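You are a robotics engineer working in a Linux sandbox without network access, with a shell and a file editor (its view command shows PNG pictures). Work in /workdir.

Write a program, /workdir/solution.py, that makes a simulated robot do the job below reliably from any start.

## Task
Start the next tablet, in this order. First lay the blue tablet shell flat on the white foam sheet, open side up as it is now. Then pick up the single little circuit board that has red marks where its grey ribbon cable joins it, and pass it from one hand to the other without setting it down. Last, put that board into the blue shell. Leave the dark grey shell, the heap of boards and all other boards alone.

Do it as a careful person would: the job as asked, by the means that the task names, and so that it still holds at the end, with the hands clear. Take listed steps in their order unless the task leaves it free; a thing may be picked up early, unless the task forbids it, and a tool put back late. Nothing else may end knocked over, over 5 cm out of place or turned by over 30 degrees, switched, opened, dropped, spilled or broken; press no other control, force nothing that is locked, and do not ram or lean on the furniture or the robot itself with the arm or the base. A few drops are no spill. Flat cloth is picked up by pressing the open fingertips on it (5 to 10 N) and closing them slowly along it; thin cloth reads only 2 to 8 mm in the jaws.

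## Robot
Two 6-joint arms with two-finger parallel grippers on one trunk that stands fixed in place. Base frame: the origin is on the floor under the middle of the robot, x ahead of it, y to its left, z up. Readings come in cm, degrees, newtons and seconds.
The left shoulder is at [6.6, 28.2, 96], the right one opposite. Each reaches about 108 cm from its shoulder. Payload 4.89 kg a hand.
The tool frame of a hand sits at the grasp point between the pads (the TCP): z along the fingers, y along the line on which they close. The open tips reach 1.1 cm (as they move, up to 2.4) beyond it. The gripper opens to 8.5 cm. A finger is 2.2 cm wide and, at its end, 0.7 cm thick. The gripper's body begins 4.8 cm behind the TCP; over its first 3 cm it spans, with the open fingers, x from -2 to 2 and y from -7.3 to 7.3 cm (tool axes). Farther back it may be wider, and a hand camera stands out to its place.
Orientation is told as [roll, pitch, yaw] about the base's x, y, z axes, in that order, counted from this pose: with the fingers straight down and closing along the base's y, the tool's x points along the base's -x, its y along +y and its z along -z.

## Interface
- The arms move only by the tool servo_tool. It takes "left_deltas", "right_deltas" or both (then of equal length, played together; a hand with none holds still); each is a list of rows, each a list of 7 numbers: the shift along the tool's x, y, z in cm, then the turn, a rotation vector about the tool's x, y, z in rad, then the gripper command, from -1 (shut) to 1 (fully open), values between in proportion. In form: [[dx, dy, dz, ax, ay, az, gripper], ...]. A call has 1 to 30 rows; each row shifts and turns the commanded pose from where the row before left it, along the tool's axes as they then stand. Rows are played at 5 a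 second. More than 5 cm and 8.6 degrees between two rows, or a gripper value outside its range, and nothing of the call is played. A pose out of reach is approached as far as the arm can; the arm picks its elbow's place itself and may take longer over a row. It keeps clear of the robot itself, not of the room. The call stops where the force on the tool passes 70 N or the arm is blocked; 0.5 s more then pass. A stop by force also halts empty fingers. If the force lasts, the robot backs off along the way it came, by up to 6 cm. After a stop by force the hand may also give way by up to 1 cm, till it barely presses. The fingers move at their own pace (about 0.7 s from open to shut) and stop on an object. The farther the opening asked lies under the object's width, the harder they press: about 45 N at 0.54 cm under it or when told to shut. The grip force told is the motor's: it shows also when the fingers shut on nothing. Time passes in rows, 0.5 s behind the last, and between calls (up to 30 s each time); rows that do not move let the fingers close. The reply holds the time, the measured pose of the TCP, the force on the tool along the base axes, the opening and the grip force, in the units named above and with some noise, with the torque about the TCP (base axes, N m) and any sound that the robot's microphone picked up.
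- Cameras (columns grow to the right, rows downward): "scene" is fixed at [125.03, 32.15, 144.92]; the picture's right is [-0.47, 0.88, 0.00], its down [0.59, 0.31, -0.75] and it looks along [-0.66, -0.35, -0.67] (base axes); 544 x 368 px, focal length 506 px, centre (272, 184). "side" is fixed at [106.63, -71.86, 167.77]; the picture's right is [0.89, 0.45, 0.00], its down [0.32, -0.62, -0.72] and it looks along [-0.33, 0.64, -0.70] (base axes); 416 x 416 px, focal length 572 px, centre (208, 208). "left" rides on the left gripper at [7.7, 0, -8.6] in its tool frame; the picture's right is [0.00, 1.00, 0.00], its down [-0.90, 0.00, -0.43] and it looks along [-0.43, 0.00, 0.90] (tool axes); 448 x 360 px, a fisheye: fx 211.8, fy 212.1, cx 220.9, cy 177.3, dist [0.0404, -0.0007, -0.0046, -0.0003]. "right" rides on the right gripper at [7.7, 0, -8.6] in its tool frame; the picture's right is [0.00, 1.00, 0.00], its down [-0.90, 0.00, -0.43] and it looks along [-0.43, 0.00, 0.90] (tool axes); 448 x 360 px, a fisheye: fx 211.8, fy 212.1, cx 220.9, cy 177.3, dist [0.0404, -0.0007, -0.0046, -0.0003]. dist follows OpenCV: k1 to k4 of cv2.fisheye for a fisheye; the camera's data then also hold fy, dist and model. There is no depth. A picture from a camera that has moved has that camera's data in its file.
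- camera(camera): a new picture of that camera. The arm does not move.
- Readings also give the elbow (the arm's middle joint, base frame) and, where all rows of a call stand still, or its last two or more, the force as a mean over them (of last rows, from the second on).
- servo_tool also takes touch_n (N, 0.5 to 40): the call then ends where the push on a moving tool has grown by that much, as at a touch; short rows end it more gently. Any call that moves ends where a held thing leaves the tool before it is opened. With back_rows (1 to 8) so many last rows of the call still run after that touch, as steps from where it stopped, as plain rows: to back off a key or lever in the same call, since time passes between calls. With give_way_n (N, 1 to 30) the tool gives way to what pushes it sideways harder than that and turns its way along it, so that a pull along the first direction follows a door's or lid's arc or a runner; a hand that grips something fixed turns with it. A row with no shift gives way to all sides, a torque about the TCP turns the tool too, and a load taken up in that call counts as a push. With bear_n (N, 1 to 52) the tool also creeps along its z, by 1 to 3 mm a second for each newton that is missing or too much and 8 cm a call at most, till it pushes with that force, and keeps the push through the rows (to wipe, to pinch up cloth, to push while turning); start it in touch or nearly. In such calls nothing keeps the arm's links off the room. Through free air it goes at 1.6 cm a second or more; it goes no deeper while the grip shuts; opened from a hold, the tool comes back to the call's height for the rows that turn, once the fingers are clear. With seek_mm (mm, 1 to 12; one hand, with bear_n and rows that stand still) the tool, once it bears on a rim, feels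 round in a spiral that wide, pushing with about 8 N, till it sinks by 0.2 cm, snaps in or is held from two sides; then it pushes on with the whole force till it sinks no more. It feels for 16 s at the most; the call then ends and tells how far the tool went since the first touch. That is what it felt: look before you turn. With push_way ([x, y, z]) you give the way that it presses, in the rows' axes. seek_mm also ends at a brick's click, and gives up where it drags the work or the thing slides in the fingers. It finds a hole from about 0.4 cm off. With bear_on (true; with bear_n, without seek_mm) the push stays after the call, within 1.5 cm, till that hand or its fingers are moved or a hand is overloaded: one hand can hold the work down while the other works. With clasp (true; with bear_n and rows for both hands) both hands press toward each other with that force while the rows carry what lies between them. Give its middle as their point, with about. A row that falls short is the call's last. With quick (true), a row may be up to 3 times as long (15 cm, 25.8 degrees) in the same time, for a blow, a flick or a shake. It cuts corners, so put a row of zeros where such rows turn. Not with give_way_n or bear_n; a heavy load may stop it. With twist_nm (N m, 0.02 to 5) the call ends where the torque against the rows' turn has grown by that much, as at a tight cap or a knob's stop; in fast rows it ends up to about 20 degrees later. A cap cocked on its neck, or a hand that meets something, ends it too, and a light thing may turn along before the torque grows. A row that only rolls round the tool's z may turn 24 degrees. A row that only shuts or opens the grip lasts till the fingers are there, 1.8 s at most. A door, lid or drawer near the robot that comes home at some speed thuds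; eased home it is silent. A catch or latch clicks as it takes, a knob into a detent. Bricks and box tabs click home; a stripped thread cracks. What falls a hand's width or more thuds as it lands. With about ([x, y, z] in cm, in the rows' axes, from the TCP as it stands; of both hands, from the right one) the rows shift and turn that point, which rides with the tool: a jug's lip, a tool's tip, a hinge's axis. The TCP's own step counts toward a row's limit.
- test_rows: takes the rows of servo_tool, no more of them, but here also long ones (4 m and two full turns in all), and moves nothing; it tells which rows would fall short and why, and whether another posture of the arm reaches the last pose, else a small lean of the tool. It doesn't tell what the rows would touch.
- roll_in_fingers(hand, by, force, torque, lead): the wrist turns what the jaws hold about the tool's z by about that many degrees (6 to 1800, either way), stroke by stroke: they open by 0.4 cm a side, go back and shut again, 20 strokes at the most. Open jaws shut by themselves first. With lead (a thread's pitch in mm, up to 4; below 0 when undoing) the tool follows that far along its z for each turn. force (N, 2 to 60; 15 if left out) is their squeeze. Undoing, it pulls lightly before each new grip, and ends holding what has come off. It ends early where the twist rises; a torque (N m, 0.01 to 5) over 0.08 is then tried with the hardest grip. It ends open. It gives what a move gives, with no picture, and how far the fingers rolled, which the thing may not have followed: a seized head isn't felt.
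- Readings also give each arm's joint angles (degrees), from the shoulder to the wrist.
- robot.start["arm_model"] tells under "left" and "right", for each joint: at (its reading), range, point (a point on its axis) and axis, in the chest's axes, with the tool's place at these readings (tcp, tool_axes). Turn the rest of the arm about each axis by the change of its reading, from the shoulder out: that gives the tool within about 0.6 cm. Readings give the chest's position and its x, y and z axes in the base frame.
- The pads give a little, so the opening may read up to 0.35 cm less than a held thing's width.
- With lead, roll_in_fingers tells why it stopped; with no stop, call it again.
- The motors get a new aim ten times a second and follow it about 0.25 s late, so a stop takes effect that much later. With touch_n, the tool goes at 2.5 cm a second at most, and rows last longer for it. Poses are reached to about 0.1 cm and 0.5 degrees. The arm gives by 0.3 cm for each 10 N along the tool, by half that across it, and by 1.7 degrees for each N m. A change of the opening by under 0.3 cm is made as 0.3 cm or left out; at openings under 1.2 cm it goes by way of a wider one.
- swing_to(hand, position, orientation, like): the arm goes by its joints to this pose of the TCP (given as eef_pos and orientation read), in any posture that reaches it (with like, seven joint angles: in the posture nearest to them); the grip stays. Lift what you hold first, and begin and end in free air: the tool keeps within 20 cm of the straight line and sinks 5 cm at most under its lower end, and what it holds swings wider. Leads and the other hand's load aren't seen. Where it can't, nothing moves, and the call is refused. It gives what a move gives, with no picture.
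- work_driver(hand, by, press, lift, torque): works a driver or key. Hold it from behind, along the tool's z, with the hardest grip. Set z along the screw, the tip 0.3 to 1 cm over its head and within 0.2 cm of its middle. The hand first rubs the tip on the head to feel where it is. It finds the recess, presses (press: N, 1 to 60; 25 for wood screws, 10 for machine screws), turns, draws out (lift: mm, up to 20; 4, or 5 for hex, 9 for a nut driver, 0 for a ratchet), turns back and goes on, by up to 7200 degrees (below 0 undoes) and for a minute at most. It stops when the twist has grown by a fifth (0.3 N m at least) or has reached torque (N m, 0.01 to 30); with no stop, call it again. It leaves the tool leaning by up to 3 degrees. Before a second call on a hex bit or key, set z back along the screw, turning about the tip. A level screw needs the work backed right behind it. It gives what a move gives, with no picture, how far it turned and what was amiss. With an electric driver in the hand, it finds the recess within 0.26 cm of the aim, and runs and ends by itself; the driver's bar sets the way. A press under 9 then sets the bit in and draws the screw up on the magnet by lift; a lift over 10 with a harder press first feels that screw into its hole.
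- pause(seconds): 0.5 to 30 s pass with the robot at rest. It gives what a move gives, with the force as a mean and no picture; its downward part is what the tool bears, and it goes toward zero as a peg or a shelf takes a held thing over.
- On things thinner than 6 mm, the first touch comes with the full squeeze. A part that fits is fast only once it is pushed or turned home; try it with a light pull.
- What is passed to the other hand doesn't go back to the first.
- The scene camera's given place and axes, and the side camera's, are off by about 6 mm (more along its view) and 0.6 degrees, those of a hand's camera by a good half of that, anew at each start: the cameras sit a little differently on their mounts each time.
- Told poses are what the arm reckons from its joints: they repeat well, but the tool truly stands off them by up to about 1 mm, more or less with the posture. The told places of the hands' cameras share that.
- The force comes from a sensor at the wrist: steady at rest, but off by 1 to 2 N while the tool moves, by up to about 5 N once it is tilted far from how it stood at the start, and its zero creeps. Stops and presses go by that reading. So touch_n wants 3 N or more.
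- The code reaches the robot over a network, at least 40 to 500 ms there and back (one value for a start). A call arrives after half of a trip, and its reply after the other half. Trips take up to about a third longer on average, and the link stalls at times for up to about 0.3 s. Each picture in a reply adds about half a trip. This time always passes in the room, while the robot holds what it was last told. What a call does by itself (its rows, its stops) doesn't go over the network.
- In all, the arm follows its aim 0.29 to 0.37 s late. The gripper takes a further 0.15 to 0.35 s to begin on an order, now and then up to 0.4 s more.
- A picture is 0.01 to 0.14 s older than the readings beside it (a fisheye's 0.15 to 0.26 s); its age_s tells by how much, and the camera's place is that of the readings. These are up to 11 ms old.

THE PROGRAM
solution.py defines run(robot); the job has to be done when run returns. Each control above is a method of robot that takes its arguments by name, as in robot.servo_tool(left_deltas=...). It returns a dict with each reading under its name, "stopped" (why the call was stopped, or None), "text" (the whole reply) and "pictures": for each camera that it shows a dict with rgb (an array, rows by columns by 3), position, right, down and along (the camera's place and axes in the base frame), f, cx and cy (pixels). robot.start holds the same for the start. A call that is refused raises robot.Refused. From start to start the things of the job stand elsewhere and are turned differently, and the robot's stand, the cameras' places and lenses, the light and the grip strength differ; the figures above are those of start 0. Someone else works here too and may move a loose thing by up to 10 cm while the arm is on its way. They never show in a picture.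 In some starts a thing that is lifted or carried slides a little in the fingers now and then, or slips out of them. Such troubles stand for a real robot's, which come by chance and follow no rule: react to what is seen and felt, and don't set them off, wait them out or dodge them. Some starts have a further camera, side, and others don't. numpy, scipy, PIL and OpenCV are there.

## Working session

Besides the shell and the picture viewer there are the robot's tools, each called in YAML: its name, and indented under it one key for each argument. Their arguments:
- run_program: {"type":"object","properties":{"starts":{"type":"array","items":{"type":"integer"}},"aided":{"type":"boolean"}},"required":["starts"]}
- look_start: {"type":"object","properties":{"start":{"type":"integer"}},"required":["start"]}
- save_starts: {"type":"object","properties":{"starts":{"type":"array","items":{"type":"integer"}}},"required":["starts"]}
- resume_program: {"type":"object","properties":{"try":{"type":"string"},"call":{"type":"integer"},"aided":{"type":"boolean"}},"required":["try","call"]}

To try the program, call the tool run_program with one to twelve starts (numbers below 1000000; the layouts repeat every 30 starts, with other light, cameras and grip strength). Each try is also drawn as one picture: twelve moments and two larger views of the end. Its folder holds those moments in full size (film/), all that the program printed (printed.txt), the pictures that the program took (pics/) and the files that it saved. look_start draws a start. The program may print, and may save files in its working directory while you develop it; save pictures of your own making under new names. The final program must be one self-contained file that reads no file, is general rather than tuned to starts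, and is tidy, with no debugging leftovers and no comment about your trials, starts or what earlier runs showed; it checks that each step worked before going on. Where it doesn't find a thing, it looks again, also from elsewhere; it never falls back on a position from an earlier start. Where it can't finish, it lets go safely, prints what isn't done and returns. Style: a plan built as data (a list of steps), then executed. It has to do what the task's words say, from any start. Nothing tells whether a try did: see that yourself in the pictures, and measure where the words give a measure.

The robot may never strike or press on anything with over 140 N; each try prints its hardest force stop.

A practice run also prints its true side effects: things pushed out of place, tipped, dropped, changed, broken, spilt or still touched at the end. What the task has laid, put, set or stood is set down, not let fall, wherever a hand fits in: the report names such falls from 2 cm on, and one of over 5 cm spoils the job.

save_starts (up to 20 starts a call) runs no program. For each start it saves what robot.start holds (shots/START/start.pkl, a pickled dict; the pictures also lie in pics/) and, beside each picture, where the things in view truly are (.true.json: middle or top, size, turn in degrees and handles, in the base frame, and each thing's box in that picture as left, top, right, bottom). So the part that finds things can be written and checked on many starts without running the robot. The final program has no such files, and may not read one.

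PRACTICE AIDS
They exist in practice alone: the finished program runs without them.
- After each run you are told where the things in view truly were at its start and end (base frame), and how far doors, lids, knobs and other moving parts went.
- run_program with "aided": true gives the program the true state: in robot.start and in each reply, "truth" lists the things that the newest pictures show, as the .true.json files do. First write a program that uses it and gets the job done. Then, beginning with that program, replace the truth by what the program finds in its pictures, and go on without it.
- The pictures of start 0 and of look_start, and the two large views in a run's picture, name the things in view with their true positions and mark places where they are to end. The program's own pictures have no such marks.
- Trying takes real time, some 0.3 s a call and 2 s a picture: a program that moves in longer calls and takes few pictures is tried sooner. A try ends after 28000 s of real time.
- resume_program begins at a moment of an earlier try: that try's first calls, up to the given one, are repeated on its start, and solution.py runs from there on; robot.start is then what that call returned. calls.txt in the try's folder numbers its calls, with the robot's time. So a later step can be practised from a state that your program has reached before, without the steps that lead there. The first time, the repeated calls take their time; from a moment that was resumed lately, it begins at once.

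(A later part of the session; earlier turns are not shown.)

```bash
cd /workdir && cat src/c_planner.py src/d_arms.py
```

```text
# ---------------------------------------------------------------- the shell's way to the foam

WORK_AREA = (50.0, -35.0), (120.0, 45.0)
BENCH_DEPTH = 37.0
SHELL_FLOOR = 0.1
SHELL_OUTLINE = np.array([(x, y, 0) for x in np.linspace(-1, 1, 11) * SHELL_HALF[0]
                          for y in np.linspace(-1, 1, 17) * SHELL_HALF[1]
                          if abs(x) == SHELL_HALF[0] or abs(y) == SHELL_HALF[1]])
# Where the wall can be pinched: on a clip of a long wall, or between the bosses of a short one.
# Each spot has a pose along the wall, a cost, and the leans that keep the fingers off the bosses.
Spot = namedtuple("Spot", "pose cost leans")
ONE_WAY, BOTH_WAYS = (0, -12, -24), (0, -12, 12, -24, 24)
WALL_SPOTS = [Spot(pose(7.2, -1.85, 0, 90), 2, ONE_WAY), Spot(pose(7.2, -5.2, 0, 90), 0, BOTH_WAYS),
              Spot(pose(-7.2, 1.5, 0, 90), 0, BOTH_WAYS), Spot(pose(-7.2, 4.85, 0, 90), 2, ONE_WAY),
              Spot(pose(-0.2, -11.7), 12, BOTH_WAYS), Spot(pose(4.6, -11.7), 16, BOTH_WAYS),
              Spot(pose(0.4, 11.7), 30, BOTH_WAYS)]
Pinch = namedtuple("Pinch", "hand spot tool cost")
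Leg = namedtuple("Leg", "pinch path")
PINCHES = [Pinch(hand, index, spot.pose @ tool, 20 + spot.cost + lean ** 2 / 40)
           for hand in SIDE for index, spot in enumerate(WALL_SPOTS) for lean in spot.leans
           for tool in both_ways(-0.4 * np.sign(lean), 0, BENCH_Z + SHELL_FLOOR - SHELL_Z, 0, lean, 2.0)]


def shell_poses(states):
    return pose(states[..., 0], states[..., 1], SHELL_Z, states[..., 2])


class Bench:
    """Where the bench is free, as the pictures show it."""

    STEP = 0.5

    def __init__(self, views, foam, shell, board):
        self.foam, self.board = foam, board
        points = grid(*WORK_AREA, self.STEP) + [0, 0, BENCH_Z]
        in_foam, in_shell, in_board = (apply(np.linalg.inv(frame), points) for frame in (foam, shell, board))
        on_foam = foam_distance(in_foam)
        on_shell = box_distance(in_shell[..., :2], -SHELL_HALF, SHELL_HALF)
        # Glare moves with the viewpoint, so it is enough that one view shows the bench's green.
        green = top_views(views, greenness, points).max(0)
        blue = np.ma.median(top_views(views, blueness, points), 0)
        white = np.ma.median(green[(on_foam < -1) & (on_shell > 1)])
        bare = ((green > white + 0.2) & (blue < np.ma.median(blue) + 0.25)).filled(False)
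        self.edge = points[np.argmax(bare.mean(1) > 0.35), 0, 0]
        free = (bare | (on_foam < 1.5) | (on_shell < 1.5) | (points[..., 0] < self.edge + 2)
                | (self.ribbon_distance(points) < 2))
        clutter = ndimage.binary_opening(~free, iterations=2)
        if board[2, 3] > BENCH_Z + 2:
            clutter |= box_distance(in_board[..., :2], -SPONGE_HALF, SPONGE_HALF) < 0
        clutter[:, [0, -1]] = clutter[-1] = True
        self.clutter = self.STEP * (ndimage.distance_transform_edt(~clutter) - ndimage.distance_transform_edt(clutter))

    def clutter_distance(self, points):
        cells = np.moveaxis((points[..., :2] - WORK_AREA[0]) / self.STEP, -1, 0)
        return ndimage.map_coordinates(self.clutter, cells, order=1, mode="nearest")

    def ribbon_distance(self, points):
        return box_distance(apply(np.linalg.inv(self.board), points)[..., :2], (0, -0.5), (RIBBON_TIP, 0.5))

    def foam_distance(self, points):
        return foam_distance(apply(np.linalg.inv(self.foam), points))

    def gaps(self, shells):
        """How far the shell, in each of these poses, is from clutter, from the ribbon and from the foam."""
        outline = apply(shells, SHELL_OUTLINE)
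        return [measure(outline).min(-1) for measure in (self.clutter_distance, self.ribbon_distance, self.foam_distance)]

    def effort(self, shells):
        """The cost of moving the shell through these poses."""
        clutter, ribbon, foam = self.gaps(shells)
        under_ribbon = np.clip(3 - ribbon, 0, 1)
        return (1 + 2 * np.maximum(3 - clutter, 0) ** 2 + 2 * np.maximum(self.edge + 7 - shells[..., 0, 3], 0) ** 2
                + under_ribbon * (2 + 15 * np.clip(2.5 - foam, 0, 4)))

    def can_hold(self, pinch, shells, obstacles):
        spot = place_of(shells @ WALL_SPOTS[pinch.spot].pose)
        return ((leeway(pinch.hand, shells @ pinch.tool, obstacles) > 0.8)
                & (self.clutter_distance(spot) > 2) & (self.ribbon_distance(spot) > 3))

    def pinch_cost(self, pinch, shells):
        """Fingers have to land on the bench; on the foam they would drag it along."""
        spot = place_of(shells @ WALL_SPOTS[pinch.spot].pose)
        depth = spot[..., 0] - self.edge
        return np.where(depth > 3.5, pinch.cost + 100 * (depth > BENCH_DEPTH - 2) + 300 * (self.foam_distance(spot) < 0.7), np.inf)


def plan_leg(bench, shell, obstacles, mishaps):
    """The first carry of the cheapest series of carries that gets the shell onto the foam.

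    The search runs over a lattice of shell poses, with one layer for each pinch and one for the shell at rest.
    """
    pitch = np.array([2.0, 2.0, 15.0])
    now = np.array([*place_of(shell)[:2], yaw_of(shell)])
    low = np.array([min(bench.edge + 4, now[0]), min(bench.foam[1, 3] - 4, now[1])])
    high = np.array([max(bench.foam[0, 3], now[0]) + 5, max(bench.foam[1, 3] + 32, now[1] + 5)])
    start = np.append(np.ceil((now[:2] - low) / pitch[:2]), 0).astype(int)
    shape = (*((high - low) // pitch[:2] + 2).astype(int), 24)
    states = now + pitch * (np.moveaxis(np.indices(shape), 0, -1) - start)
    start, goals = tuple(start), []
    for turn in (90, -90):
        goal = np.array([*place_of(bench.foam)[:2], yaw_of(bench.foam) + turn])
        cell = tuple(np.round((goal - now) / pitch + start).astype(int) % shape)
        cell = cell if cell != start else (cell[0] + 1, *cell[1:])
        states[cell] = goal
        goals.append(cell)

    shells = shell_poses(states)
    effort = bench.effort(shells)
    clutter, ribbon, foam = bench.gaps(shells)
    passable = effort < 60 + effort[start]
    restful = (clutter > 3) & (ribbon > 4) & (foam > 2.5) & (states[..., 0] > bench.edge + 11)
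    restful &= states[..., 0] < bench.edge + BENCH_DEPTH - 6
    restful[start] = True
    cells = np.arange(effort.size).reshape(shape)
    links = []
    for layer, pinch in enumerate(PINCHES, 1):
        held = np.zeros(shape, bool)
        held[passable] = bench.can_hold(pinch, shells[passable], obstacles)
        nodes = cells + layer * cells.size
        for axis in range(3):
            both = held & np.roll(held, -1, axis)
            if axis < 2:
                np.moveaxis(both, axis, 0)[-1] = False
            links.append((nodes[both], np.roll(nodes, -1, axis)[both], (effort + np.roll(effort, -1, axis))[both] / 2))
        cost = np.full(shape, np.inf)
        cost[held & restful] = bench.pinch_cost(pinch, shells[held & restful]) + 25 * mishaps.count(pinch.spot)
        for goal in goals:
            cost[goal] = pinch.cost if held[goal] else np.inf
        links.append((nodes[cost < np.inf], cells[cost < np.inf], cost[cost < np.inf]))

    first, second, costs = map(np.concatenate, zip(*links))
    graph = sparse.csr_matrix((costs, (first, second)), shape=((len(PINCHES) + 1) * cells.size,) * 2)
    total, onward, _ = dijkstra(graph, directed=False, indices=[cells[goal] for goal in goals],
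                                return_predecessors=True, min_only=True)
    if not np.isfinite(total[cells[start]]):
        raise Setback("no way for the shell to the foam")
    nodes = [onward[cells[start]]]
    while onward[nodes[-1]] >= cells.size:
        nodes.append(onward[nodes[-1]])
    pinch = PINCHES[nodes[0] // cells.size - 1]
    path = states.reshape(-1, 3)[np.array(nodes) % cells.size]
    path[:, 2] = np.degrees(np.unwrap(np.radians(path[:, 2])))
    return Leg(pinch, straighten(bench, pinch, path, obstacles))


def straighten(bench, pinch, path, obstacles):
    """Pull a path taut wherever that does not make it worse."""
    for turn in range(80 if len(path) > 3 else 0):
        inner = np.arange(1 + turn % 2, len(path) - 1, 2)
        taut = (path[inner - 1] + path[inner + 1]) / 2
        better = bench.effort(shell_poses(taut)) <= np.maximum(bench.effort(shell_poses(path[inner])), 1.2)
        better &= bench.can_hold(pinch, shell_poses(taut), obstacles)
        path[inner[better]] = taut[better]
    return path


def equipment(foam):
    """Boxes around the station's tall fixtures, the tray stack and the control desk, measured from the foam."""
    origin = [*place_of(foam)[:2], BENCH_Z]
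    return [np.add(box, origin) for box in (((-46, -75, 0), (-2, -33.7, 21)), ((-14, 42, 0), (30, 90, 14)))]


# ---------------------------------------------------------------- moving and looking

WIDE_OPEN, SHUT = 8.5, 0.0
TRAVEL_Z = BENCH_Z + 11
PARKED = {"left": pose(50, 38, 106) @ DOWN, "right": pose(50, -26, 106) @ DOWN}
OTHER = {"left": "right", "right": "left"}
TOUCH_N = 4


class Arms:
    """The robot's two arms and its cameras."""

    def __init__(self, robot):
        self.robot, self.readings = robot, robot.start
        self.asked = {hand: WIDE_OPEN for hand in SIDE}
        self.mounts = {hand: np.zeros(3) for hand in SIDE}
        self.fixed_cameras = [name for name in robot.start["pictures"] if name not in SIDE]
        self.obstacles = []

    def tool(self, hand):
        roll, pitch, yaw = self.readings[hand + "_orientation"]
        return pose(*self.readings[hand + "_eef_pos"], yaw, pitch, roll) @ DOWN

    def opening(self, hand):
        return self.readings[hand + "_opening"]

    def holds(self, hand):
        """Whether something keeps the fingers from closing as far as they were told."""
        return self.opening(hand) > self.asked[hand] + 0.13

    def fits(self, hand, tools):
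        return np.min(leeway(hand, np.asarray(tools), self.obstacles)) >= 0

    def look(self, camera):
        picture = self.robot.camera(camera=camera)["pictures"][camera]
        if camera not in SIDE:
            return View(picture)
        return View(picture, self.tool(camera), self.opening(camera), self.mounts[camera])

    def play(self, hand, rows, **options):
        """Play rows. True if they ended at a touch that was asked for; any other stop is a setback."""
        for first in range(0, len(rows), 30):
            self.readings = self.robot.servo_tool(**{hand + "_deltas": rows[first:first + 30]}, **options)
            stopped = self.readings["stopped"]
            if stopped and "touch_n" in options and "as was asked" in stopped:
                return True
            if stopped and "left the tool" in stopped:
                self.asked[hand] = self.opening(hand) + 1
            if stopped:
                raise Setback(f"the {hand} arm stopped: {stopped}")
        return False

    def row(self, hand, step=np.eye(4)):
        turn = Rotation.from_matrix(step[:3, :3]).as_rotvec()
        return [float(value) for value in (*place_of(step), *turn, 2 * self.asked[hand] / WIDE_OPEN - 1)]

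    def follow(self, hand, poses, pace=2.0, **options):
        """Move through the poses by at most pace cm a row, and come to rest."""
        way = [self.tool(hand)]
        for target in poses:
            start = way[-1]
            distance, angle = difference(start, target)
            count = int(np.ceil(max(distance / pace, angle / min(2 + 3 * pace, 8)) - 0.02))
            way += [blend(start, target, (index + 1) / count) for index in range(count)]
        rows = [self.row(hand, between(*pair)) for pair in zip(way, way[1:])]
        return self.play(hand, rows + [self.row(hand)], **options)

    def creep(self, hand, target, pace=0.5):
        """Move slowly where nothing should be met."""
        if self.follow(hand, [target], pace, touch_n=2 * TOUCH_N):
            raise Setback(f"the {hand} hand met something")

    def feel_down(self, hand, depth):
        """Sink till the tool touches. True if it did so within the depth."""
        return self.follow(hand, [raised(self.tool(hand), -depth)], 0.15, touch_n=TOUCH_N)

    def rise(self, hand, height, pace=1.0):
        self.follow(hand, [raised(self.tool(hand), height)], pace)

    def grip(self, hand, opening, steps=1):
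        rows = []
        for value in np.linspace(self.asked[hand], opening, steps + 1)[1:]:
            self.asked[hand] = value
            rows.append(self.row(hand))
        self.play(hand, rows + rows[-1:] * 3)
        return self.opening(hand)

    def travel(self, hand, target, opening=None):
        """Take an empty hand to a pose in free air, over whatever lies on the bench."""
        start = self.tool(hand)
        distance, angle = difference(start, target)
        if distance < 0.5 and angle < 2 and opening in (None, self.asked[hand]):
            return
        ways = []
        for level in (TRAVEL_Z, TRAVEL_Z + 9, TRAVEL_Z + 18):
            first, last = (raised(tool, max(level - tool[2, 3], 0)) for tool in (start, target))
            ends = np.array([first, last])
            count = int(max(difference(*ends)[0] / 3.5, np.ptp(posture(hand, ends).spin) / 7, angle / 7)) + 1
            ways.append([first, *sweep(hand, first, last, count), target])
        way = max(ways, key=lambda poses: min(np.min(leeway(hand, np.array(poses), self.obstacles)), -0.5))
        if way[0][2, 3] > start[2, 3] + 1:
            self.follow(hand, way[:1])
        self.asked[hand] = self.asked[hand] if opening is None else opening
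        self.follow(hand, way[1:], 4.0)
        distance, angle = difference(self.tool(hand), target)
        if distance > 1.5 or angle > 5:
            raise Setback(f"the {hand} arm did not get where it was sent")

    def park(self, hand):
        self.travel(hand, PARKED[hand], WIDE_OPEN)

    def viewpoint(self, hand, point, distance, spin, slant=0):
        """A tool pose from which the hand's camera sees a point, or None.

        spin turns the hand from the arm's direction; slant is the angle from straight ahead toward the fingers.
        """
        heading = np.degrees(np.arctan2(point[1] - SIDE[hand] * ARM_BASE[1], point[0] - ARM_BASE[0]))
        target = pose(*HAND_CAMERA) @ pose(pitch=-slant) @ pose(z=distance) @ pose(pitch=slant)
        for lean in range(0, 45, 5):
            tool = pose(*point, heading, -lean) @ pose(yaw=spin) @ DOWN @ np.linalg.inv(target)
            if self.fits(hand, tool):
                return tool
        return None

    def look_at(self, hand, point, distance, spin, slant=0):
        tool = self.viewpoint(hand, point, distance, spin, slant)
        if tool is None:
            raise Setback(f"the {hand} hand cannot look there")
        self.travel(hand, tool, WIDE_OPEN)
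        return self.look(hand)

    def look_from(self, hand, point, ways):
        """Pictures of a point, taken in those of several ways that the arm can manage."""
        return [self.look_at(hand, point, *way) for way in ways if self.viewpoint(hand, point, *way) is not None]
```

```bash
cd /workdir && sed -n 1,290p src/e_job.py
```

```text
# ---------------------------------------------------------------- the job

GIVER, TAKER = "right", "left"
LOOKOUTS = [(78, 16, 112, 90), (70, 8, 110, 0), (80, 13, 105, -70), (72, 22, 114, 40)]
# Ways to look at a point: distance, spin and slant.
FROM_ABOVE = [(19, 0, 10)]
AROUND = [(17, 80, 0), (17, 0, 32), (17, -80, 0)]
CIRCLE = [(17, 110, 26), (17, 0, 32), (17, -110, 26)]
GOOD_MATCH, FAIR_MATCH, POOR_MATCH = 0.62, 0.55, 0.4
HEAP_GAP = 15.0
PINCH_OPENING, BOARD_OPENING = 2.0, 4.0
LOW_CARRY, HIGH_CARRY = 0.5, 3.5
FOAM_THICKNESS, RIM_HEIGHT = 0.28, 0.7
BOARD_HEIGHTS = np.linspace(BENCH_Z + 0.4, BOARD_ON_SPONGE_Z, 4)
CARRY_Z, PASS_HEIGHT, RIBBON_UP = BOARD_ON_SPONGE_Z + 1.7, 3.8, -22
SHELL_IN_HAND = (0.5, 0.1, 0.3, 1.0, 6.0, 8.0)
BOARD_IN_HAND = (0.2, 0.5, 0.4, 2.0, 2.0, 8.0)
SLIDES = [(y, z, roll) for roll in (0, -15, 15, -30) for y in (0, 0.7, -0.7) for z in (0, -0.6)]
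BOARD_LOOSE = (1.0, 1.0, 1.0, 10.0, 6.0, 10.0)

# Tool poses in the board's frame. For the pass, the hands take its long edges at opposite ends.
GRIP_ON_SPONGE = fingers_on(0, -2.1, -0.75, 90, 0, 2.6)
GRIP_FROM_HAND = fingers_on(0, 0.95, -1.0, 90, -68, 2.6)
# Grips of a fallen board, each with a cost. On a hard surface only the corners of leaning fingers get
# low enough to bite, best on the short edges; upright fingers serve where an end of the board is raised.
LEANS = (25, 35, 15, 45)
GRIPS_ON_GROUND = [(tool, cost) for side in (-1, 1)
                   for y, yaw, width, leans, cost in ((0, 90 + 90 * side, 4.4, LEANS, 0),
                                                      (1.9 * side, -90 * side, 2.6, LEANS, 0.15),
                                                      (1.75 * side, 90, 2.6, (0,), 0.25),
                                                      (1.0 * side, 90, 2.6, (0,), 0.25))
                   for lean in leans for tool in both_ways(0, y, 0, yaw, lean, width)]


def find(patterns, views, z, name, area=WORK_AREA):
    """The pose in an area where the views show most of one of the patterns."""
    sightings = [fit(pattern, views, guess) for pattern in patterns for guess in search(pattern, views, *area, z, count=2)]
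    best = max(sightings, key=lambda sighting: sighting.score * sighting.seen, default=None)
    if best is None or best.score * best.seen < POOR_MATCH:
        raise Setback(f"the {name} is not to be seen")
    return best.pose


def refit(pattern, view, guess, name, least=GOOD_MATCH, **options):
    """The exact pose of a thing that should lie close to a guess."""
    sighting = fit(pattern, [view], guess, blurs=(5.0, 3.0, 1.5), **options)
    if sighting.score < least:
        raise Setback(f"the {name} is not where it was expected")
    return sighting.pose


def unflipped(frame):
    return pose(*place_of(frame), wrap(yaw_of(frame), 180))


def width_in(grip):
    """The board's width between fingers that hold it with this grip."""
    return 2 * BOARD_HALF[np.argmax(np.abs(grip[:2, 1]))]


def bite(grip):
    """How deep the board's edge lies within the pad, for the finger that has less of it."""
    axis = np.argmax(np.abs(grip[:2, 1]))
    outline = grid((-1, -1), (1, 1), 0.05) * [*BOARD_HALF, 0] - [0, 0, BOARD_THICKNESS / 2]
    edges = apply(np.linalg.inv(grip), outline.take([0, -1], axis).swapaxes(0, axis))
    depth = np.minimum(tip_reach(width_in(grip)) - edges[..., 2], 1.1 - np.abs(edges[..., 0]))
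    return depth.max(1).min() - 2 * (1 - abs(grip[axis, 1]))


def level(frame, z):
    return pose(*place_of(frame)[:2], z, yaw_of(frame))


def rolled(board, roll):
    """The board with one end raised."""
    return raised(board, BOARD_HALF[1] * abs(np.sin(np.radians(roll)))) @ pose(roll=roll)


def aloft(board):
    """The board lifted for a carry, with its ribbon raised so that it snags nothing."""
    return rolled(level(board, CARRY_Z) @ pose(pitch=RIBBON_UP), roll_of(board))


def rests_on(sponge):
    """Poses of the board in the middle of the sponge, with its ribbon toward the free part of the bench."""
    return [pose(*place_of(sponge)[:2], BOARD_ON_SPONGE_Z, yaw) @ pose(x=-0.7) for yaw in (50, 70, 90, 35, 20)]


def within(shell, points, margin):
    return np.all(box_distance(apply(np.linalg.inv(shell), points)[..., :2], -SHELL_HALF, SHELL_HALF) < -margin)


class Job:
    """What is known about the things, and the steps that act on them. A pose of None means: not known."""

    def __init__(self, robot):
        self.arms = Arms(robot)
        self.foam = self.shell = self.board = self.lost_at = None
        self.holder = self.in_hand = self.picked_at = None
        self.failed_grips = []
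        self.passed = self.finished = False
        self.views, self.surveys, self.calibrated, self.mishaps = [], 0, set(), []

    # -- looking

    def overview(self):
        """Pictures of the whole bench as it is now, each time from another place."""
        if not self.views:
            x, y, z, yaw = LOOKOUTS[self.surveys % len(LOOKOUTS)]
            self.surveys += 1
            for hand in SIDE:
                if self.holder is None:
                    self.use(hand)
                    self.arms.travel(hand, pose(x, SIDE[hand] * y + 6, z, -SIDE[hand] * yaw) @ DOWN, WIDE_OPEN)
                    self.views.append(self.arms.look(hand))
                    self.arms.park(hand)
            self.views += [self.arms.look(name) for name in self.arms.fixed_cameras]
        return self.views

    def use(self, hand):
        """Make room for a hand."""
        if self.holder != OTHER[hand]:
            self.arms.park(OTHER[hand])

    def find_foam(self):
        self.put_board_back()
        self.foam = unflipped(find([FOAM, FOAM_BORDER], self.overview(), FOAM_Z, "foam sheet"))
        self.arms.obstacles = self.arms.obstacles or equipment(self.foam)

    def board_spots(self):
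        """Where to look for the board: where it left the hand, then what the overview shows clear of the heap."""
        if self.lost_at is not None:
            spot, self.lost_at = self.lost_at, None
            yield np.array([*spot[:2], SPONGE_Z])
        area = (WORK_AREA[0][0], self.foam[1, 3] - HEAP_GAP), WORK_AREA[1]
        sightings = [fit(BOARD, [view], guess) for view in self.overview() for z in BOARD_HEIGHTS[[0, -1]]
                     for guess in search(BOARD, [view], *area, z)]
        tried = []
        for sighting in sorted(sightings, key=score_of, reverse=True):
            spot = place_of(sighting.pose)
            if len(tried) < 3 and all(np.linalg.norm(spot[:2] - other[:2]) > 4 for other in tried):
                tried.append(spot)
                yield spot

    def find_board(self):
        for spot in self.board_spots():
            hand = self.hand_for(spot)
            views = self.arms.look_from(hand, spot, FROM_ABOVE)
            rough = marked_board(views, spot, BOARD_HEIGHTS) if views else None
            if rough and len(self.calibrated) < 2 and rough.score > GOOD_MATCH:
                spot = place_of(rough.pose)
                lying = max((fit(BOARD, views, guess) for z in BOARD_HEIGHTS[[0, -1]]
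                             for guess in search(BOARD, views, spot[:2] - 3, spot[:2] + 3, z, coarse=1)), key=score_of)
                self.board = self.calibrate(OTHER[hand], self.calibrate(hand, lying.pose, views), [])
                return
            if rough and len(self.calibrated) == 2 and rough.score > POOR_MATCH:
                spot = place_of(rough.pose)
                exact = marked_board(views + self.arms.look_from(hand, spot, CIRCLE), spot, BOARD_HEIGHTS, BOARD_LOOSE)
                if exact.score > FAIR_MATCH:
                    self.board = exact.pose
                    return
        raise Setback("the board with the red marks is not to be seen")

    def calibrate(self, hand, guess, views):
        """Seen from several sides, the lying board shows both its own pose and how the camera sits on the hand."""
        self.use(hand)
        views = views + self.arms.look_from(hand, place_of(guess), AROUND)
        mount = self.arms.mounts[hand]
        sighting = fit(BOARD, views, guess, LYING, mount, (5.0, 3.0, 1.5))
        if len(views) < 2 or sighting.score < GOOD_MATCH or np.linalg.norm(mount) > 1.5:
            mount[:] = 0
            raise Setback("the pictures of the board do not agree")
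        self.calibrated.add(hand)
        self.views += views
        return sighting.pose

    def hand_for(self, point):
        hand = "left" if point[1] > 12 else "right"
        self.use(hand)
        return hand

    def find_closely(self, rough, exact, z, distance, name, area=WORK_AREA):
        guess = find([rough], self.overview(), z, name, area)
        view = self.arms.look_at(self.hand_for(place_of(guess)), place_of(guess), distance, 0, 5)
        self.views.append(view)
        return refit(exact, view, guess, name)

    def find_shell(self):
        self.put_board_back()
        shell = self.find_closely(SHELL, SHELL_BLUE, SHELL_Z, 28, "blue shell")
        self.views.append(self.look_at_foam())
        self.shell = shell

    def look_at_foam(self):
        self.use("right")
        middle = place_of(self.foam)
        view = self.arms.look_at("right", middle, 27, 65, 5)
        self.foam = None
        self.foam = unflipped(find([FOAM_BORDER], [view], FOAM_Z, "foam sheet", (middle[:2] - 11, middle[:2] + 11)))
        return view

    # -- the shell

    def shell_on_foam(self):
        return foam_distance(apply(between(self.foam, self.shell), SHELL_OUTLINE)).max() < 1.0

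    def move_shell(self):
        """Carry the shell to the foam, or to where another pinch can take over."""
        if self.holder:
            self.put_board_back()
            return
        bench = Bench(self.overview(), self.foam, self.shell, self.board)
        leg = plan_leg(bench, self.shell, self.arms.obstacles, self.mishaps)
        hand = leg.pinch.hand
        shell, self.shell, self.views = self.shell, None, []
        self.use(hand)
        try:
            self.carry_shell(bench, leg, self.pinch_shell(leg.pinch, shell))
        finally:
            self.let_go(hand, PINCH_OPENING)
        shell = shell_poses(leg.path[-1])
        if bench.gaps(shell)[2] < 0:
            self.shell = refit(SHELL_BLUE, self.look_at_foam(), raised(shell, FOAM_THICKNESS), "blue shell")

    def pinch_shell(self, pinch, shell):
        """Shut the fingers on the shell's wall; returns the tool's pose in the shell's frame."""
        arms, hand, planned = self.arms, pinch.hand, shell
        arms.travel(hand, raised(shell @ pinch.tool, 7), PINCH_OPENING)
        for height in (2.0, 0.6):
            shell = refit(SHELL_BLUE, arms.look(hand), shell, "blue shell")
            distance, angle = difference(planned, shell)
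            if distance > 1.5 or angle > 6:
                raise Setback("the blue shell has moved")
            arms.creep(hand, raised(shell @ pinch.tool, height))
        touched = arms.feel_down(hand, 1.1)
        if not touched or arms.tool(hand)[2, 3] > (shell @ pinch.tool)[2, 3] + 0.45:
            self.mishaps.append(pinch.spot)
            raise Setback("the fingers did not come down beside the shell's wall")
        if arms.grip(hand, SHUT) > 0.9 or not arms.holds(hand):
            self.mishaps.append(pinch.spot)
            raise Setback("the fingers missed the shell's wall")
        return between(shell, arms.tool(hand))

    def carry_shell(self, bench, leg, grip):
        """Slide the shell out from under the ribbon if need be, lift it, and carry it along the path."""
        arms, hand = self.arms, leg.pinch.hand
        path = shell_poses(leg.path)
        path[0] = arms.tool(hand) @ np.linalg.inv(grip)
        _, ribbon, foam = bench.gaps(path)
        free = np.flatnonzero(ribbon < 1.5).max(initial=-1) + 1
        if free:
            free = min(free, len(path) - 1)
            arms.follow(hand, raised(path[:free + 1], LOW_CARRY) @ grip, 1.0)
        near = max(free, np.argmax(np.append(foam[:-1] < 3, True)) - 1)
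        for first, last in ((free, near), (near, len(path) - 1)):
            arms.follow(hand, raised(path[first:last + 1], HIGH_CARRY) @ grip, 1.3)
            grip = self.shell_grip(leg.pinch, grip)
        floor = raised(path[-1], FOAM_THICKNESS if foam[-1] < 0 else 0)
        arms.follow(hand, [raised(floor, HIGH_CARRY) @ grip, raised(floor, 1.2) @ grip], 0.6)

    def shell_grip(self, pinch, grip):
        """See how the shell hangs in the fingers now."""
        if not self.arms.holds(pinch.hand):
            raise Setback("the shell has slipped out of the fingers")
        tool = self.arms.tool(pinch.hand)
        shell = refit(SHELL_BLUE, self.arms.look(pinch.hand), tool @ np.linalg.inv(grip), "blue shell",
                           freedom=SHELL_IN_HAND, pivot=WALL_SPOTS[pinch.spot].pose)
        if apply(shell, SHELL_OUTLINE)[:, 2].min() < SHELL_Z + 0.7:
            raise Setback("the shell sags in the fingers")
        return between(shell, tool)

    def let_go(self, hand, opening):
        """Set down whatever the hand holds, and lift the fingers clear."""
        arms = self.arms
        if arms.holds(hand):
            arms.feel_down(hand, arms.tool(hand)[2, 3] - BENCH_Z - 1)
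            arms.rise(hand, 0.1)
            arms.grip(hand, opening)
        arms.rise(hand, 3)

    # -- the board

    def board_on_sponge(self):
        return self.board[2, 3] > SPONGE_Z - 0.5 and tilt_of(self.board) < 15

    def board_in_shell(self):
        corners = apply(self.board, BOARD_CORNERS)
        return self.holder is None and self.board[2, 3] < BENCH_Z + 2 and within(self.shell, corners, 0)

    def board_in_order(self):
```

```bash
cd /workdir && sed -n 290,560p src/e_job.py
```

```text
    def board_in_order(self):
        return self.holder or (self.board_in_shell() if self.passed else self.board_on_sponge() and self.sponge_grips())

    def ground(self, points, sponge):
        """The height of what lies under points: bench, foam, shell, ribbon, or the sponge as far as it gives."""
        on_foam, on_shell, on_sponge, on_board = (apply(np.linalg.inv(frame), points)[..., :2]
                                                  for frame in (self.foam, self.shell, sponge, level(self.board, 0)))
        wall = box_distance(on_shell, -SHELL_HALF, SHELL_HALF)
        height = BENCH_Z + FOAM_THICKNESS * (foam_distance(on_foam) < 0) + np.select([wall > 0.2, wall > -0.45], [0, RIM_HEIGHT], SHELL_FLOOR)
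        height[box_distance(on_sponge, -SPONGE_HALF, SPONGE_HALF) < 0.2] = SPONGE_Z - 0.45
        return np.maximum(height, (self.board[2, 3] - 0.1) * (box_distance(on_board, (0, -0.5), (RIBBON_TIP, 0.5)) < 0))

    def ground_grips(self, sponge):
        """Grips of the fallen board with the fingers as low as they get, and their numbers; the surest first."""
        lowest = level(self.board, apply(self.board, BOARD_CORNERS)[:, 2].min() - 0.7)
        grips = []
        for number, (tool, cost) in enumerate(GRIPS_ON_GROUND):
            half = width_in(tool) / 2
            tip = grid((-1.1, half), (1.1, half + 1.3), 0.22).reshape(-1, 3) + [0, 0, tip_reach(2 * half)]
            tips = apply(lowest @ tool, np.concatenate([tip, tip * [1, -1, 1]]))
            grip = between(self.board, raised(lowest @ tool, max(np.max(self.ground(tips, sponge) - tips[:, 2]), 0)))
            eye = apply(grip, [HAND_CAMERA])[0]
            merit = min(bite(grip) - cost, 0.25) + min(eye[2] / np.linalg.norm(eye) - 0.45, 0)
            merit -= abs(155 - tilt_of(grip)) / 500 + 0.2 * self.failed_grips.count(number)
            grips.append((-merit, number, grip))
        return [(number, grip) for _, number, grip in sorted(grips)]

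    def can_carry(self, hand, grip, landing):
        """Whether the hand gets the board from where it lies to a landing without a long turn of the wrist."""
        first, last = aloft(self.board) @ grip, aloft(landing) @ grip
        way = np.array([self.board @ grip, first, *sweep(hand, first, last, 8), landing @ grip])
        return self.arms.fits(hand, way) and np.ptp(posture(hand, way).spin) < 130

    def fetch_board(self):
        """Pick the board up from where it fell. It goes back on its sponge or, once passed, into the shell."""
        before_foam = WORK_AREA[0], (self.foam[0, 3] - FOAM_HALF[0], WORK_AREA[1][1])
        sponge = self.find_closely(SPONGE, SPONGE, SPONGE_Z, 20, "sponge", before_foam)
        hand, places = (TAKER, self.berths()) if self.passed else (GIVER, rests_on(sponge))
        places = [rolled(place, share * roll_of(self.board)) for share in (0, 0.4, 0.8) for place in places]
        for number, grip in self.ground_grips(sponge):
            landings = [landing for landing in places if self.can_carry(hand, grip, landing)]
            if landings:
                break
        else:
            raise Setback(f"the {hand} hand cannot get at the board")
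        self.failed_grips.append(number)
        self.shell = None
        self.grasp_board(hand, grip, on_ground=True)
        self.failed_grips.pop()
        self.lay_board(landings)

    def sponge_grips(self):
        board = level(self.board, BOARD_ON_SPONGE_Z)
        grips = [pose(yaw=turn) @ GRIP_ON_SPONGE for turn in (0, -13, 13)]
        return [grip for grip in grips if self.arms.fits(GIVER, board @ grip)]

    def pick_board(self):
        self.board = self.picked_at = level(self.board, BOARD_ON_SPONGE_Z)
        self.grasp_board(GIVER, self.sponge_grips()[0], on_ground=False)

    def grasp_board(self, hand, grip, on_ground):
        arms, board, width = self.arms, self.board, width_in(grip)
        pattern, least = (BOARD_FACE, POOR_MATCH) if on_ground else (BOARD, FAIR_MATCH)
        self.board, self.views = None, []
        self.use(hand)
        arms.travel(hand, raised(board @ grip, 6), width + 3.4)
        try:
            for height in (2.0, 0.9):
                board = refit(pattern, arms.look(hand), board, "board", least)
                arms.asked[hand] = width + (1.1 if on_ground else 1.3)
                arms.creep(hand, raised(board @ grip, height))
            if on_ground:
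                arms.feel_down(hand, 1.4)
                arms.rise(hand, 0.08)
                arms.grip(hand, width - 0.7, steps=6)
            else:
                arms.follow(hand, [board @ grip], 0.3)
                arms.grip(hand, SHUT)
            self.holder, self.in_hand = hand, between(arms.tool(hand), board)
            spin = posture(hand, arms.tool(hand)).spin
            unwound = board @ pose(yaw=-10 * np.sign(spin) * (abs(spin) > 150 and not on_ground))
            self.carry_board([raised(board, 1.0), raised(unwound, 1.7) @ pose(pitch=RIBBON_UP), aloft(unwound)], 0.6)
            self.check_held()
        except Setback:
            self.drop_hold(hand)
            raise

    def holds_board(self, hand, grip):
        return self.arms.holds(hand) and abs(self.arms.opening(hand) - width_in(grip)) < 0.45

    def carry_board(self, poses, pace):
        self.arms.follow(self.holder, np.array(poses) @ np.linalg.inv(self.in_hand), pace)

    def check_held(self):
        if not self.holds_board(self.holder, np.linalg.inv(self.in_hand)):
            raise Setback("the board is not in the fingers")
        self.board = self.arms.tool(self.holder) @ self.in_hand

    def drop_hold(self, hand):
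        """Set the board down under the hand, if it is still there; where it lies then has to be seen anew."""
        self.holder, self.board, self.views, self.lost_at = None, None, [], place_of(self.arms.tool(hand))
        self.let_go(hand, self.arms.opening(hand) + 1.4)

    def lay_board(self, landings):
        """Lower the board at the first of these poses that the arm's room allows, and let go."""
        arms, hand, grip = self.arms, self.holder, np.linalg.inv(self.in_hand)
        try:
            landing = next((landing for landing in landings if arms.fits(hand, landing @ grip)), None)
            if landing is None:
                raise Setback(f"the {hand} hand does not reach the board's place")
            above = raised(landing, max(self.board[2, 3] - landing[2, 3], 1.7)) @ pose(pitch=RIBBON_UP)
            count = 1 + int(sum(difference(self.board, above)) / 5)
            arms.follow(hand, sweep(hand, arms.tool(hand), above @ grip, count), 1.0)
            self.carry_board([raised(landing, 1.5) @ pose(pitch=RIBBON_UP + 4), raised(landing, 0.8)], 0.6)
        finally:
            self.drop_hold(hand)
        return landing

    def see_held_board(self):
        """Measure with both hands' cameras how the board sits in the fingers; it may have slid."""
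        self.check_held()
        views = [self.arms.look(hand) for hand in SIDE]
        best = Sighting(self.board, 0, 0)
        for y, z, roll in SLIDES:
            if best.score < 0.75:
                guess = self.board @ pose(0, y, z, roll=roll)
                best = max(best, fit(BOARD_FACE, views, guess, BOARD_IN_HAND, blurs=(3.0, 2.0, 1.2)), key=score_of)
        if best.score < FAIR_MATCH:
            raise Setback("the board does not show in the fingers")
        self.board, self.in_hand = best.pose, between(self.arms.tool(self.holder), best.pose)

    def put_board_back(self):
        """Free the hand that holds the board by laying it back on its sponge."""
        if self.holder:
            self.board = self.arms.tool(self.holder) @ self.in_hand
            landings = [rolled(rest, roll) for roll in (0, 15, 25) for rest in rests_on(self.picked_at)]
            self.lay_board([rest for rest in landings if self.can_carry(self.holder, np.linalg.inv(self.in_hand), rest)])

    def berths(self):
        """Level poses of the board on the shell's floor that have the ribbon inside too, the roomiest first."""
        floor = BENCH_Z + FOAM_THICKNESS + SHELL_FLOOR + BOARD_THICKNESS
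        axis = pose(*place_of(self.shell)[:2], floor, wrap(yaw_of(self.shell) + 90, 180))
        poses = [axis @ pose(x, y, 0, yaw) for x, y in ((-4.5, -1), (-4.5, 0.5), (-6, -1), (-6, 0.5), (-7.5, -1), (-6, 2), (-7.5, -2.5))
                 for yaw in (15, 8, 22, 0, -10, 30)]
        return [berth for berth in poses if within(self.shell, apply(berth, [(RIBBON_TIP, 0, 0)]), 2)]

    def station(self):
        """The board's pose for the pass: low above the shell, with its ribbon held up clear of the rim."""
        berths, obstacles = np.array(self.berths())[:, None], self.arms.obstacles
        stations = raised(berths, PASS_HEIGHT) @ pose(pitch=RIBBON_UP, roll=[18, 14, 22, 10])
        room = np.minimum(leeway(GIVER, stations @ np.linalg.inv(self.in_hand), obstacles),
                          leeway(TAKER, stations @ GRIP_FROM_HAND, obstacles))
        room = np.minimum(room, 1 + leeway(TAKER, rolled(berths, 21) @ GRIP_FROM_HAND, obstacles))
        if room.max() < 0:
            raise Setback("there is no place where both hands reach the board")
        return stations.reshape(-1, 4, 4)[np.argmax(np.minimum(room, 1.5))]

    def pass_board(self):
        """Hand the board over. If that fails it goes back on its sponge, to be picked up anew."""
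        arms = self.arms
        try:
            station = self.station()
            above = raised(station, 0.7) @ np.linalg.inv(self.in_hand)
            arms.follow(GIVER, sweep(GIVER, arms.tool(GIVER), above, 20), 1.3)
            self.carry_board([station], 1.0)
            self.check_held()
            self.take_board()
        except Setback:
            self.recover()
            self.put_board_back()
            raise
        self.holder, self.in_hand, self.passed = TAKER, between(arms.tool(TAKER), self.board), True
        arms.grip(GIVER, BOARD_OPENING)
        away = pose(*(self.board[:3, :3] @ (0, -1.5, 0))) @ arms.tool(GIVER)
        arms.follow(GIVER, [away @ pose(z=-2), raised(away @ pose(z=-4), 6)], 1.0)
        arms.park(GIVER)

    def take_board(self):
        """Shut the taker's fingers on the free end of the held board, or withdraw them."""
        arms = self.arms
        try:
            arms.travel(TAKER, raised(self.board @ GRIP_FROM_HAND @ pose(z=-10), 3), BOARD_OPENING + 0.4)
            for distance in (5.0, 2.5):
                arms.follow(TAKER, [self.board @ GRIP_FROM_HAND @ pose(z=-distance)], 1.0)
                self.see_held_board()
            arms.creep(TAKER, self.board @ GRIP_FROM_HAND, 0.4)
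            arms.grip(TAKER, SHUT)
            if not self.holds_board(TAKER, GRIP_FROM_HAND):
                raise Setback(f"the {TAKER} hand did not get the board")
        except Setback:
            arms.grip(TAKER, BOARD_OPENING + 0.4)
            arms.follow(TAKER, [arms.tool(TAKER) @ pose(z=-6)], 1.0)
            arms.park(TAKER)
            raise

    def put_board(self):
        """Lay the board on the shell's floor, as flat as the arm's room allows."""
        self.check_held()
        shell, self.shell = self.shell, None
        self.shell = refit(SHELL_BLUE, self.arms.look(TAKER), shell, "blue shell", FAIR_MATCH)
        if not self.shell_on_foam():
            raise Setback("the blue shell no longer lies on the foam")
        berths = sorted(self.berths(), key=lambda berth: sum(difference(level(self.board, berth[2, 3]), berth)))
        landings = [rolled(berth, roll) for berth in berths for roll in (15, 18, 21, 25, 30)]
        self.board = level(self.lay_board(landings), berths[0][2, 3])

    def finish(self):
        """Look the result over from above, and take both hands away."""
        view = self.look_at_foam()
        shell, self.shell = self.shell, None
        self.shell = refit(SHELL_BLUE, view, shell, "blue shell")
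        board, self.board = self.board, None
        self.board = refit(BOARD, view, board, "board")
        for hand in SIDE:
            self.arms.park(hand)
        self.finished = self.shell_on_foam() and self.board_in_shell()

    def recover(self):
        """After a setback nothing seen before is trusted to be where it was."""
        self.views = []
        if self.holder and not self.holds_board(self.holder, np.linalg.inv(self.in_hand)):
            self.holder, self.board, self.lost_at = None, None, place_of(self.arms.tool(self.holder))


Step = namedtuple("Step", "name act done tries")
PLAN = [
    Step("find the foam sheet", Job.find_foam, lambda job: job.foam is not None, 5),
    Step("find the board with the red marks", Job.find_board, lambda job: job.board is not None, 6),
    Step("find the blue shell", Job.find_shell, lambda job: job.shell is not None, 6),
    Step("lay the shell on the foam", Job.move_shell, Job.shell_on_foam, 12),
    Step("fetch the board, if it has fallen", Job.fetch_board, Job.board_in_order, 10),
    Step("pick up the board", Job.pick_board, lambda job: job.holder or job.passed, 8),
    Step("pass the board to the other hand", Job.pass_board, lambda job: job.passed, 10),
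    Step("put the board into the shell", Job.put_board, Job.board_in_shell, 5),
    Step("check the result and clear the hands", Job.finish, lambda job: job.finished, 4),
]
MAX_STEPS = 120


def run(robot):
    """Do the first step of the plan that is not done, till none is left; a setback can undo an earlier one."""
    job, setbacks = Job(robot), dict.fromkeys(PLAN, 0)
    for count in range(MAX_STEPS + 1):
        step = next((step for step in PLAN if not step.done(job)), None)
        if step is None:
            print("Done: the shell lies on the foam, and the board, passed from hand to hand, lies in the shell.")
            return
        if setbacks[step] == step.tries or count == MAX_STEPS:
            give_up(job, step)
            return
        try:
            step.act(job)
            setbacks[step] = 0
        except (Setback, robot.Refused) as trouble:
            print(f"Trying to {step.name}: {trouble}.")
            setbacks[step] += 1
            job.recover()


def give_up(job, step):
    for action in (job.put_board_back, lambda: job.arms.park("left"), lambda: job.arms.park("right")):
        try:
            action()
        except (Setback, job.arms.robot.Refused) as trouble:
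            print(f"While letting go: {trouble}.")
    print("Not done: " + "; ".join(later.name for later in PLAN[PLAN.index(step):]) + ".")
```

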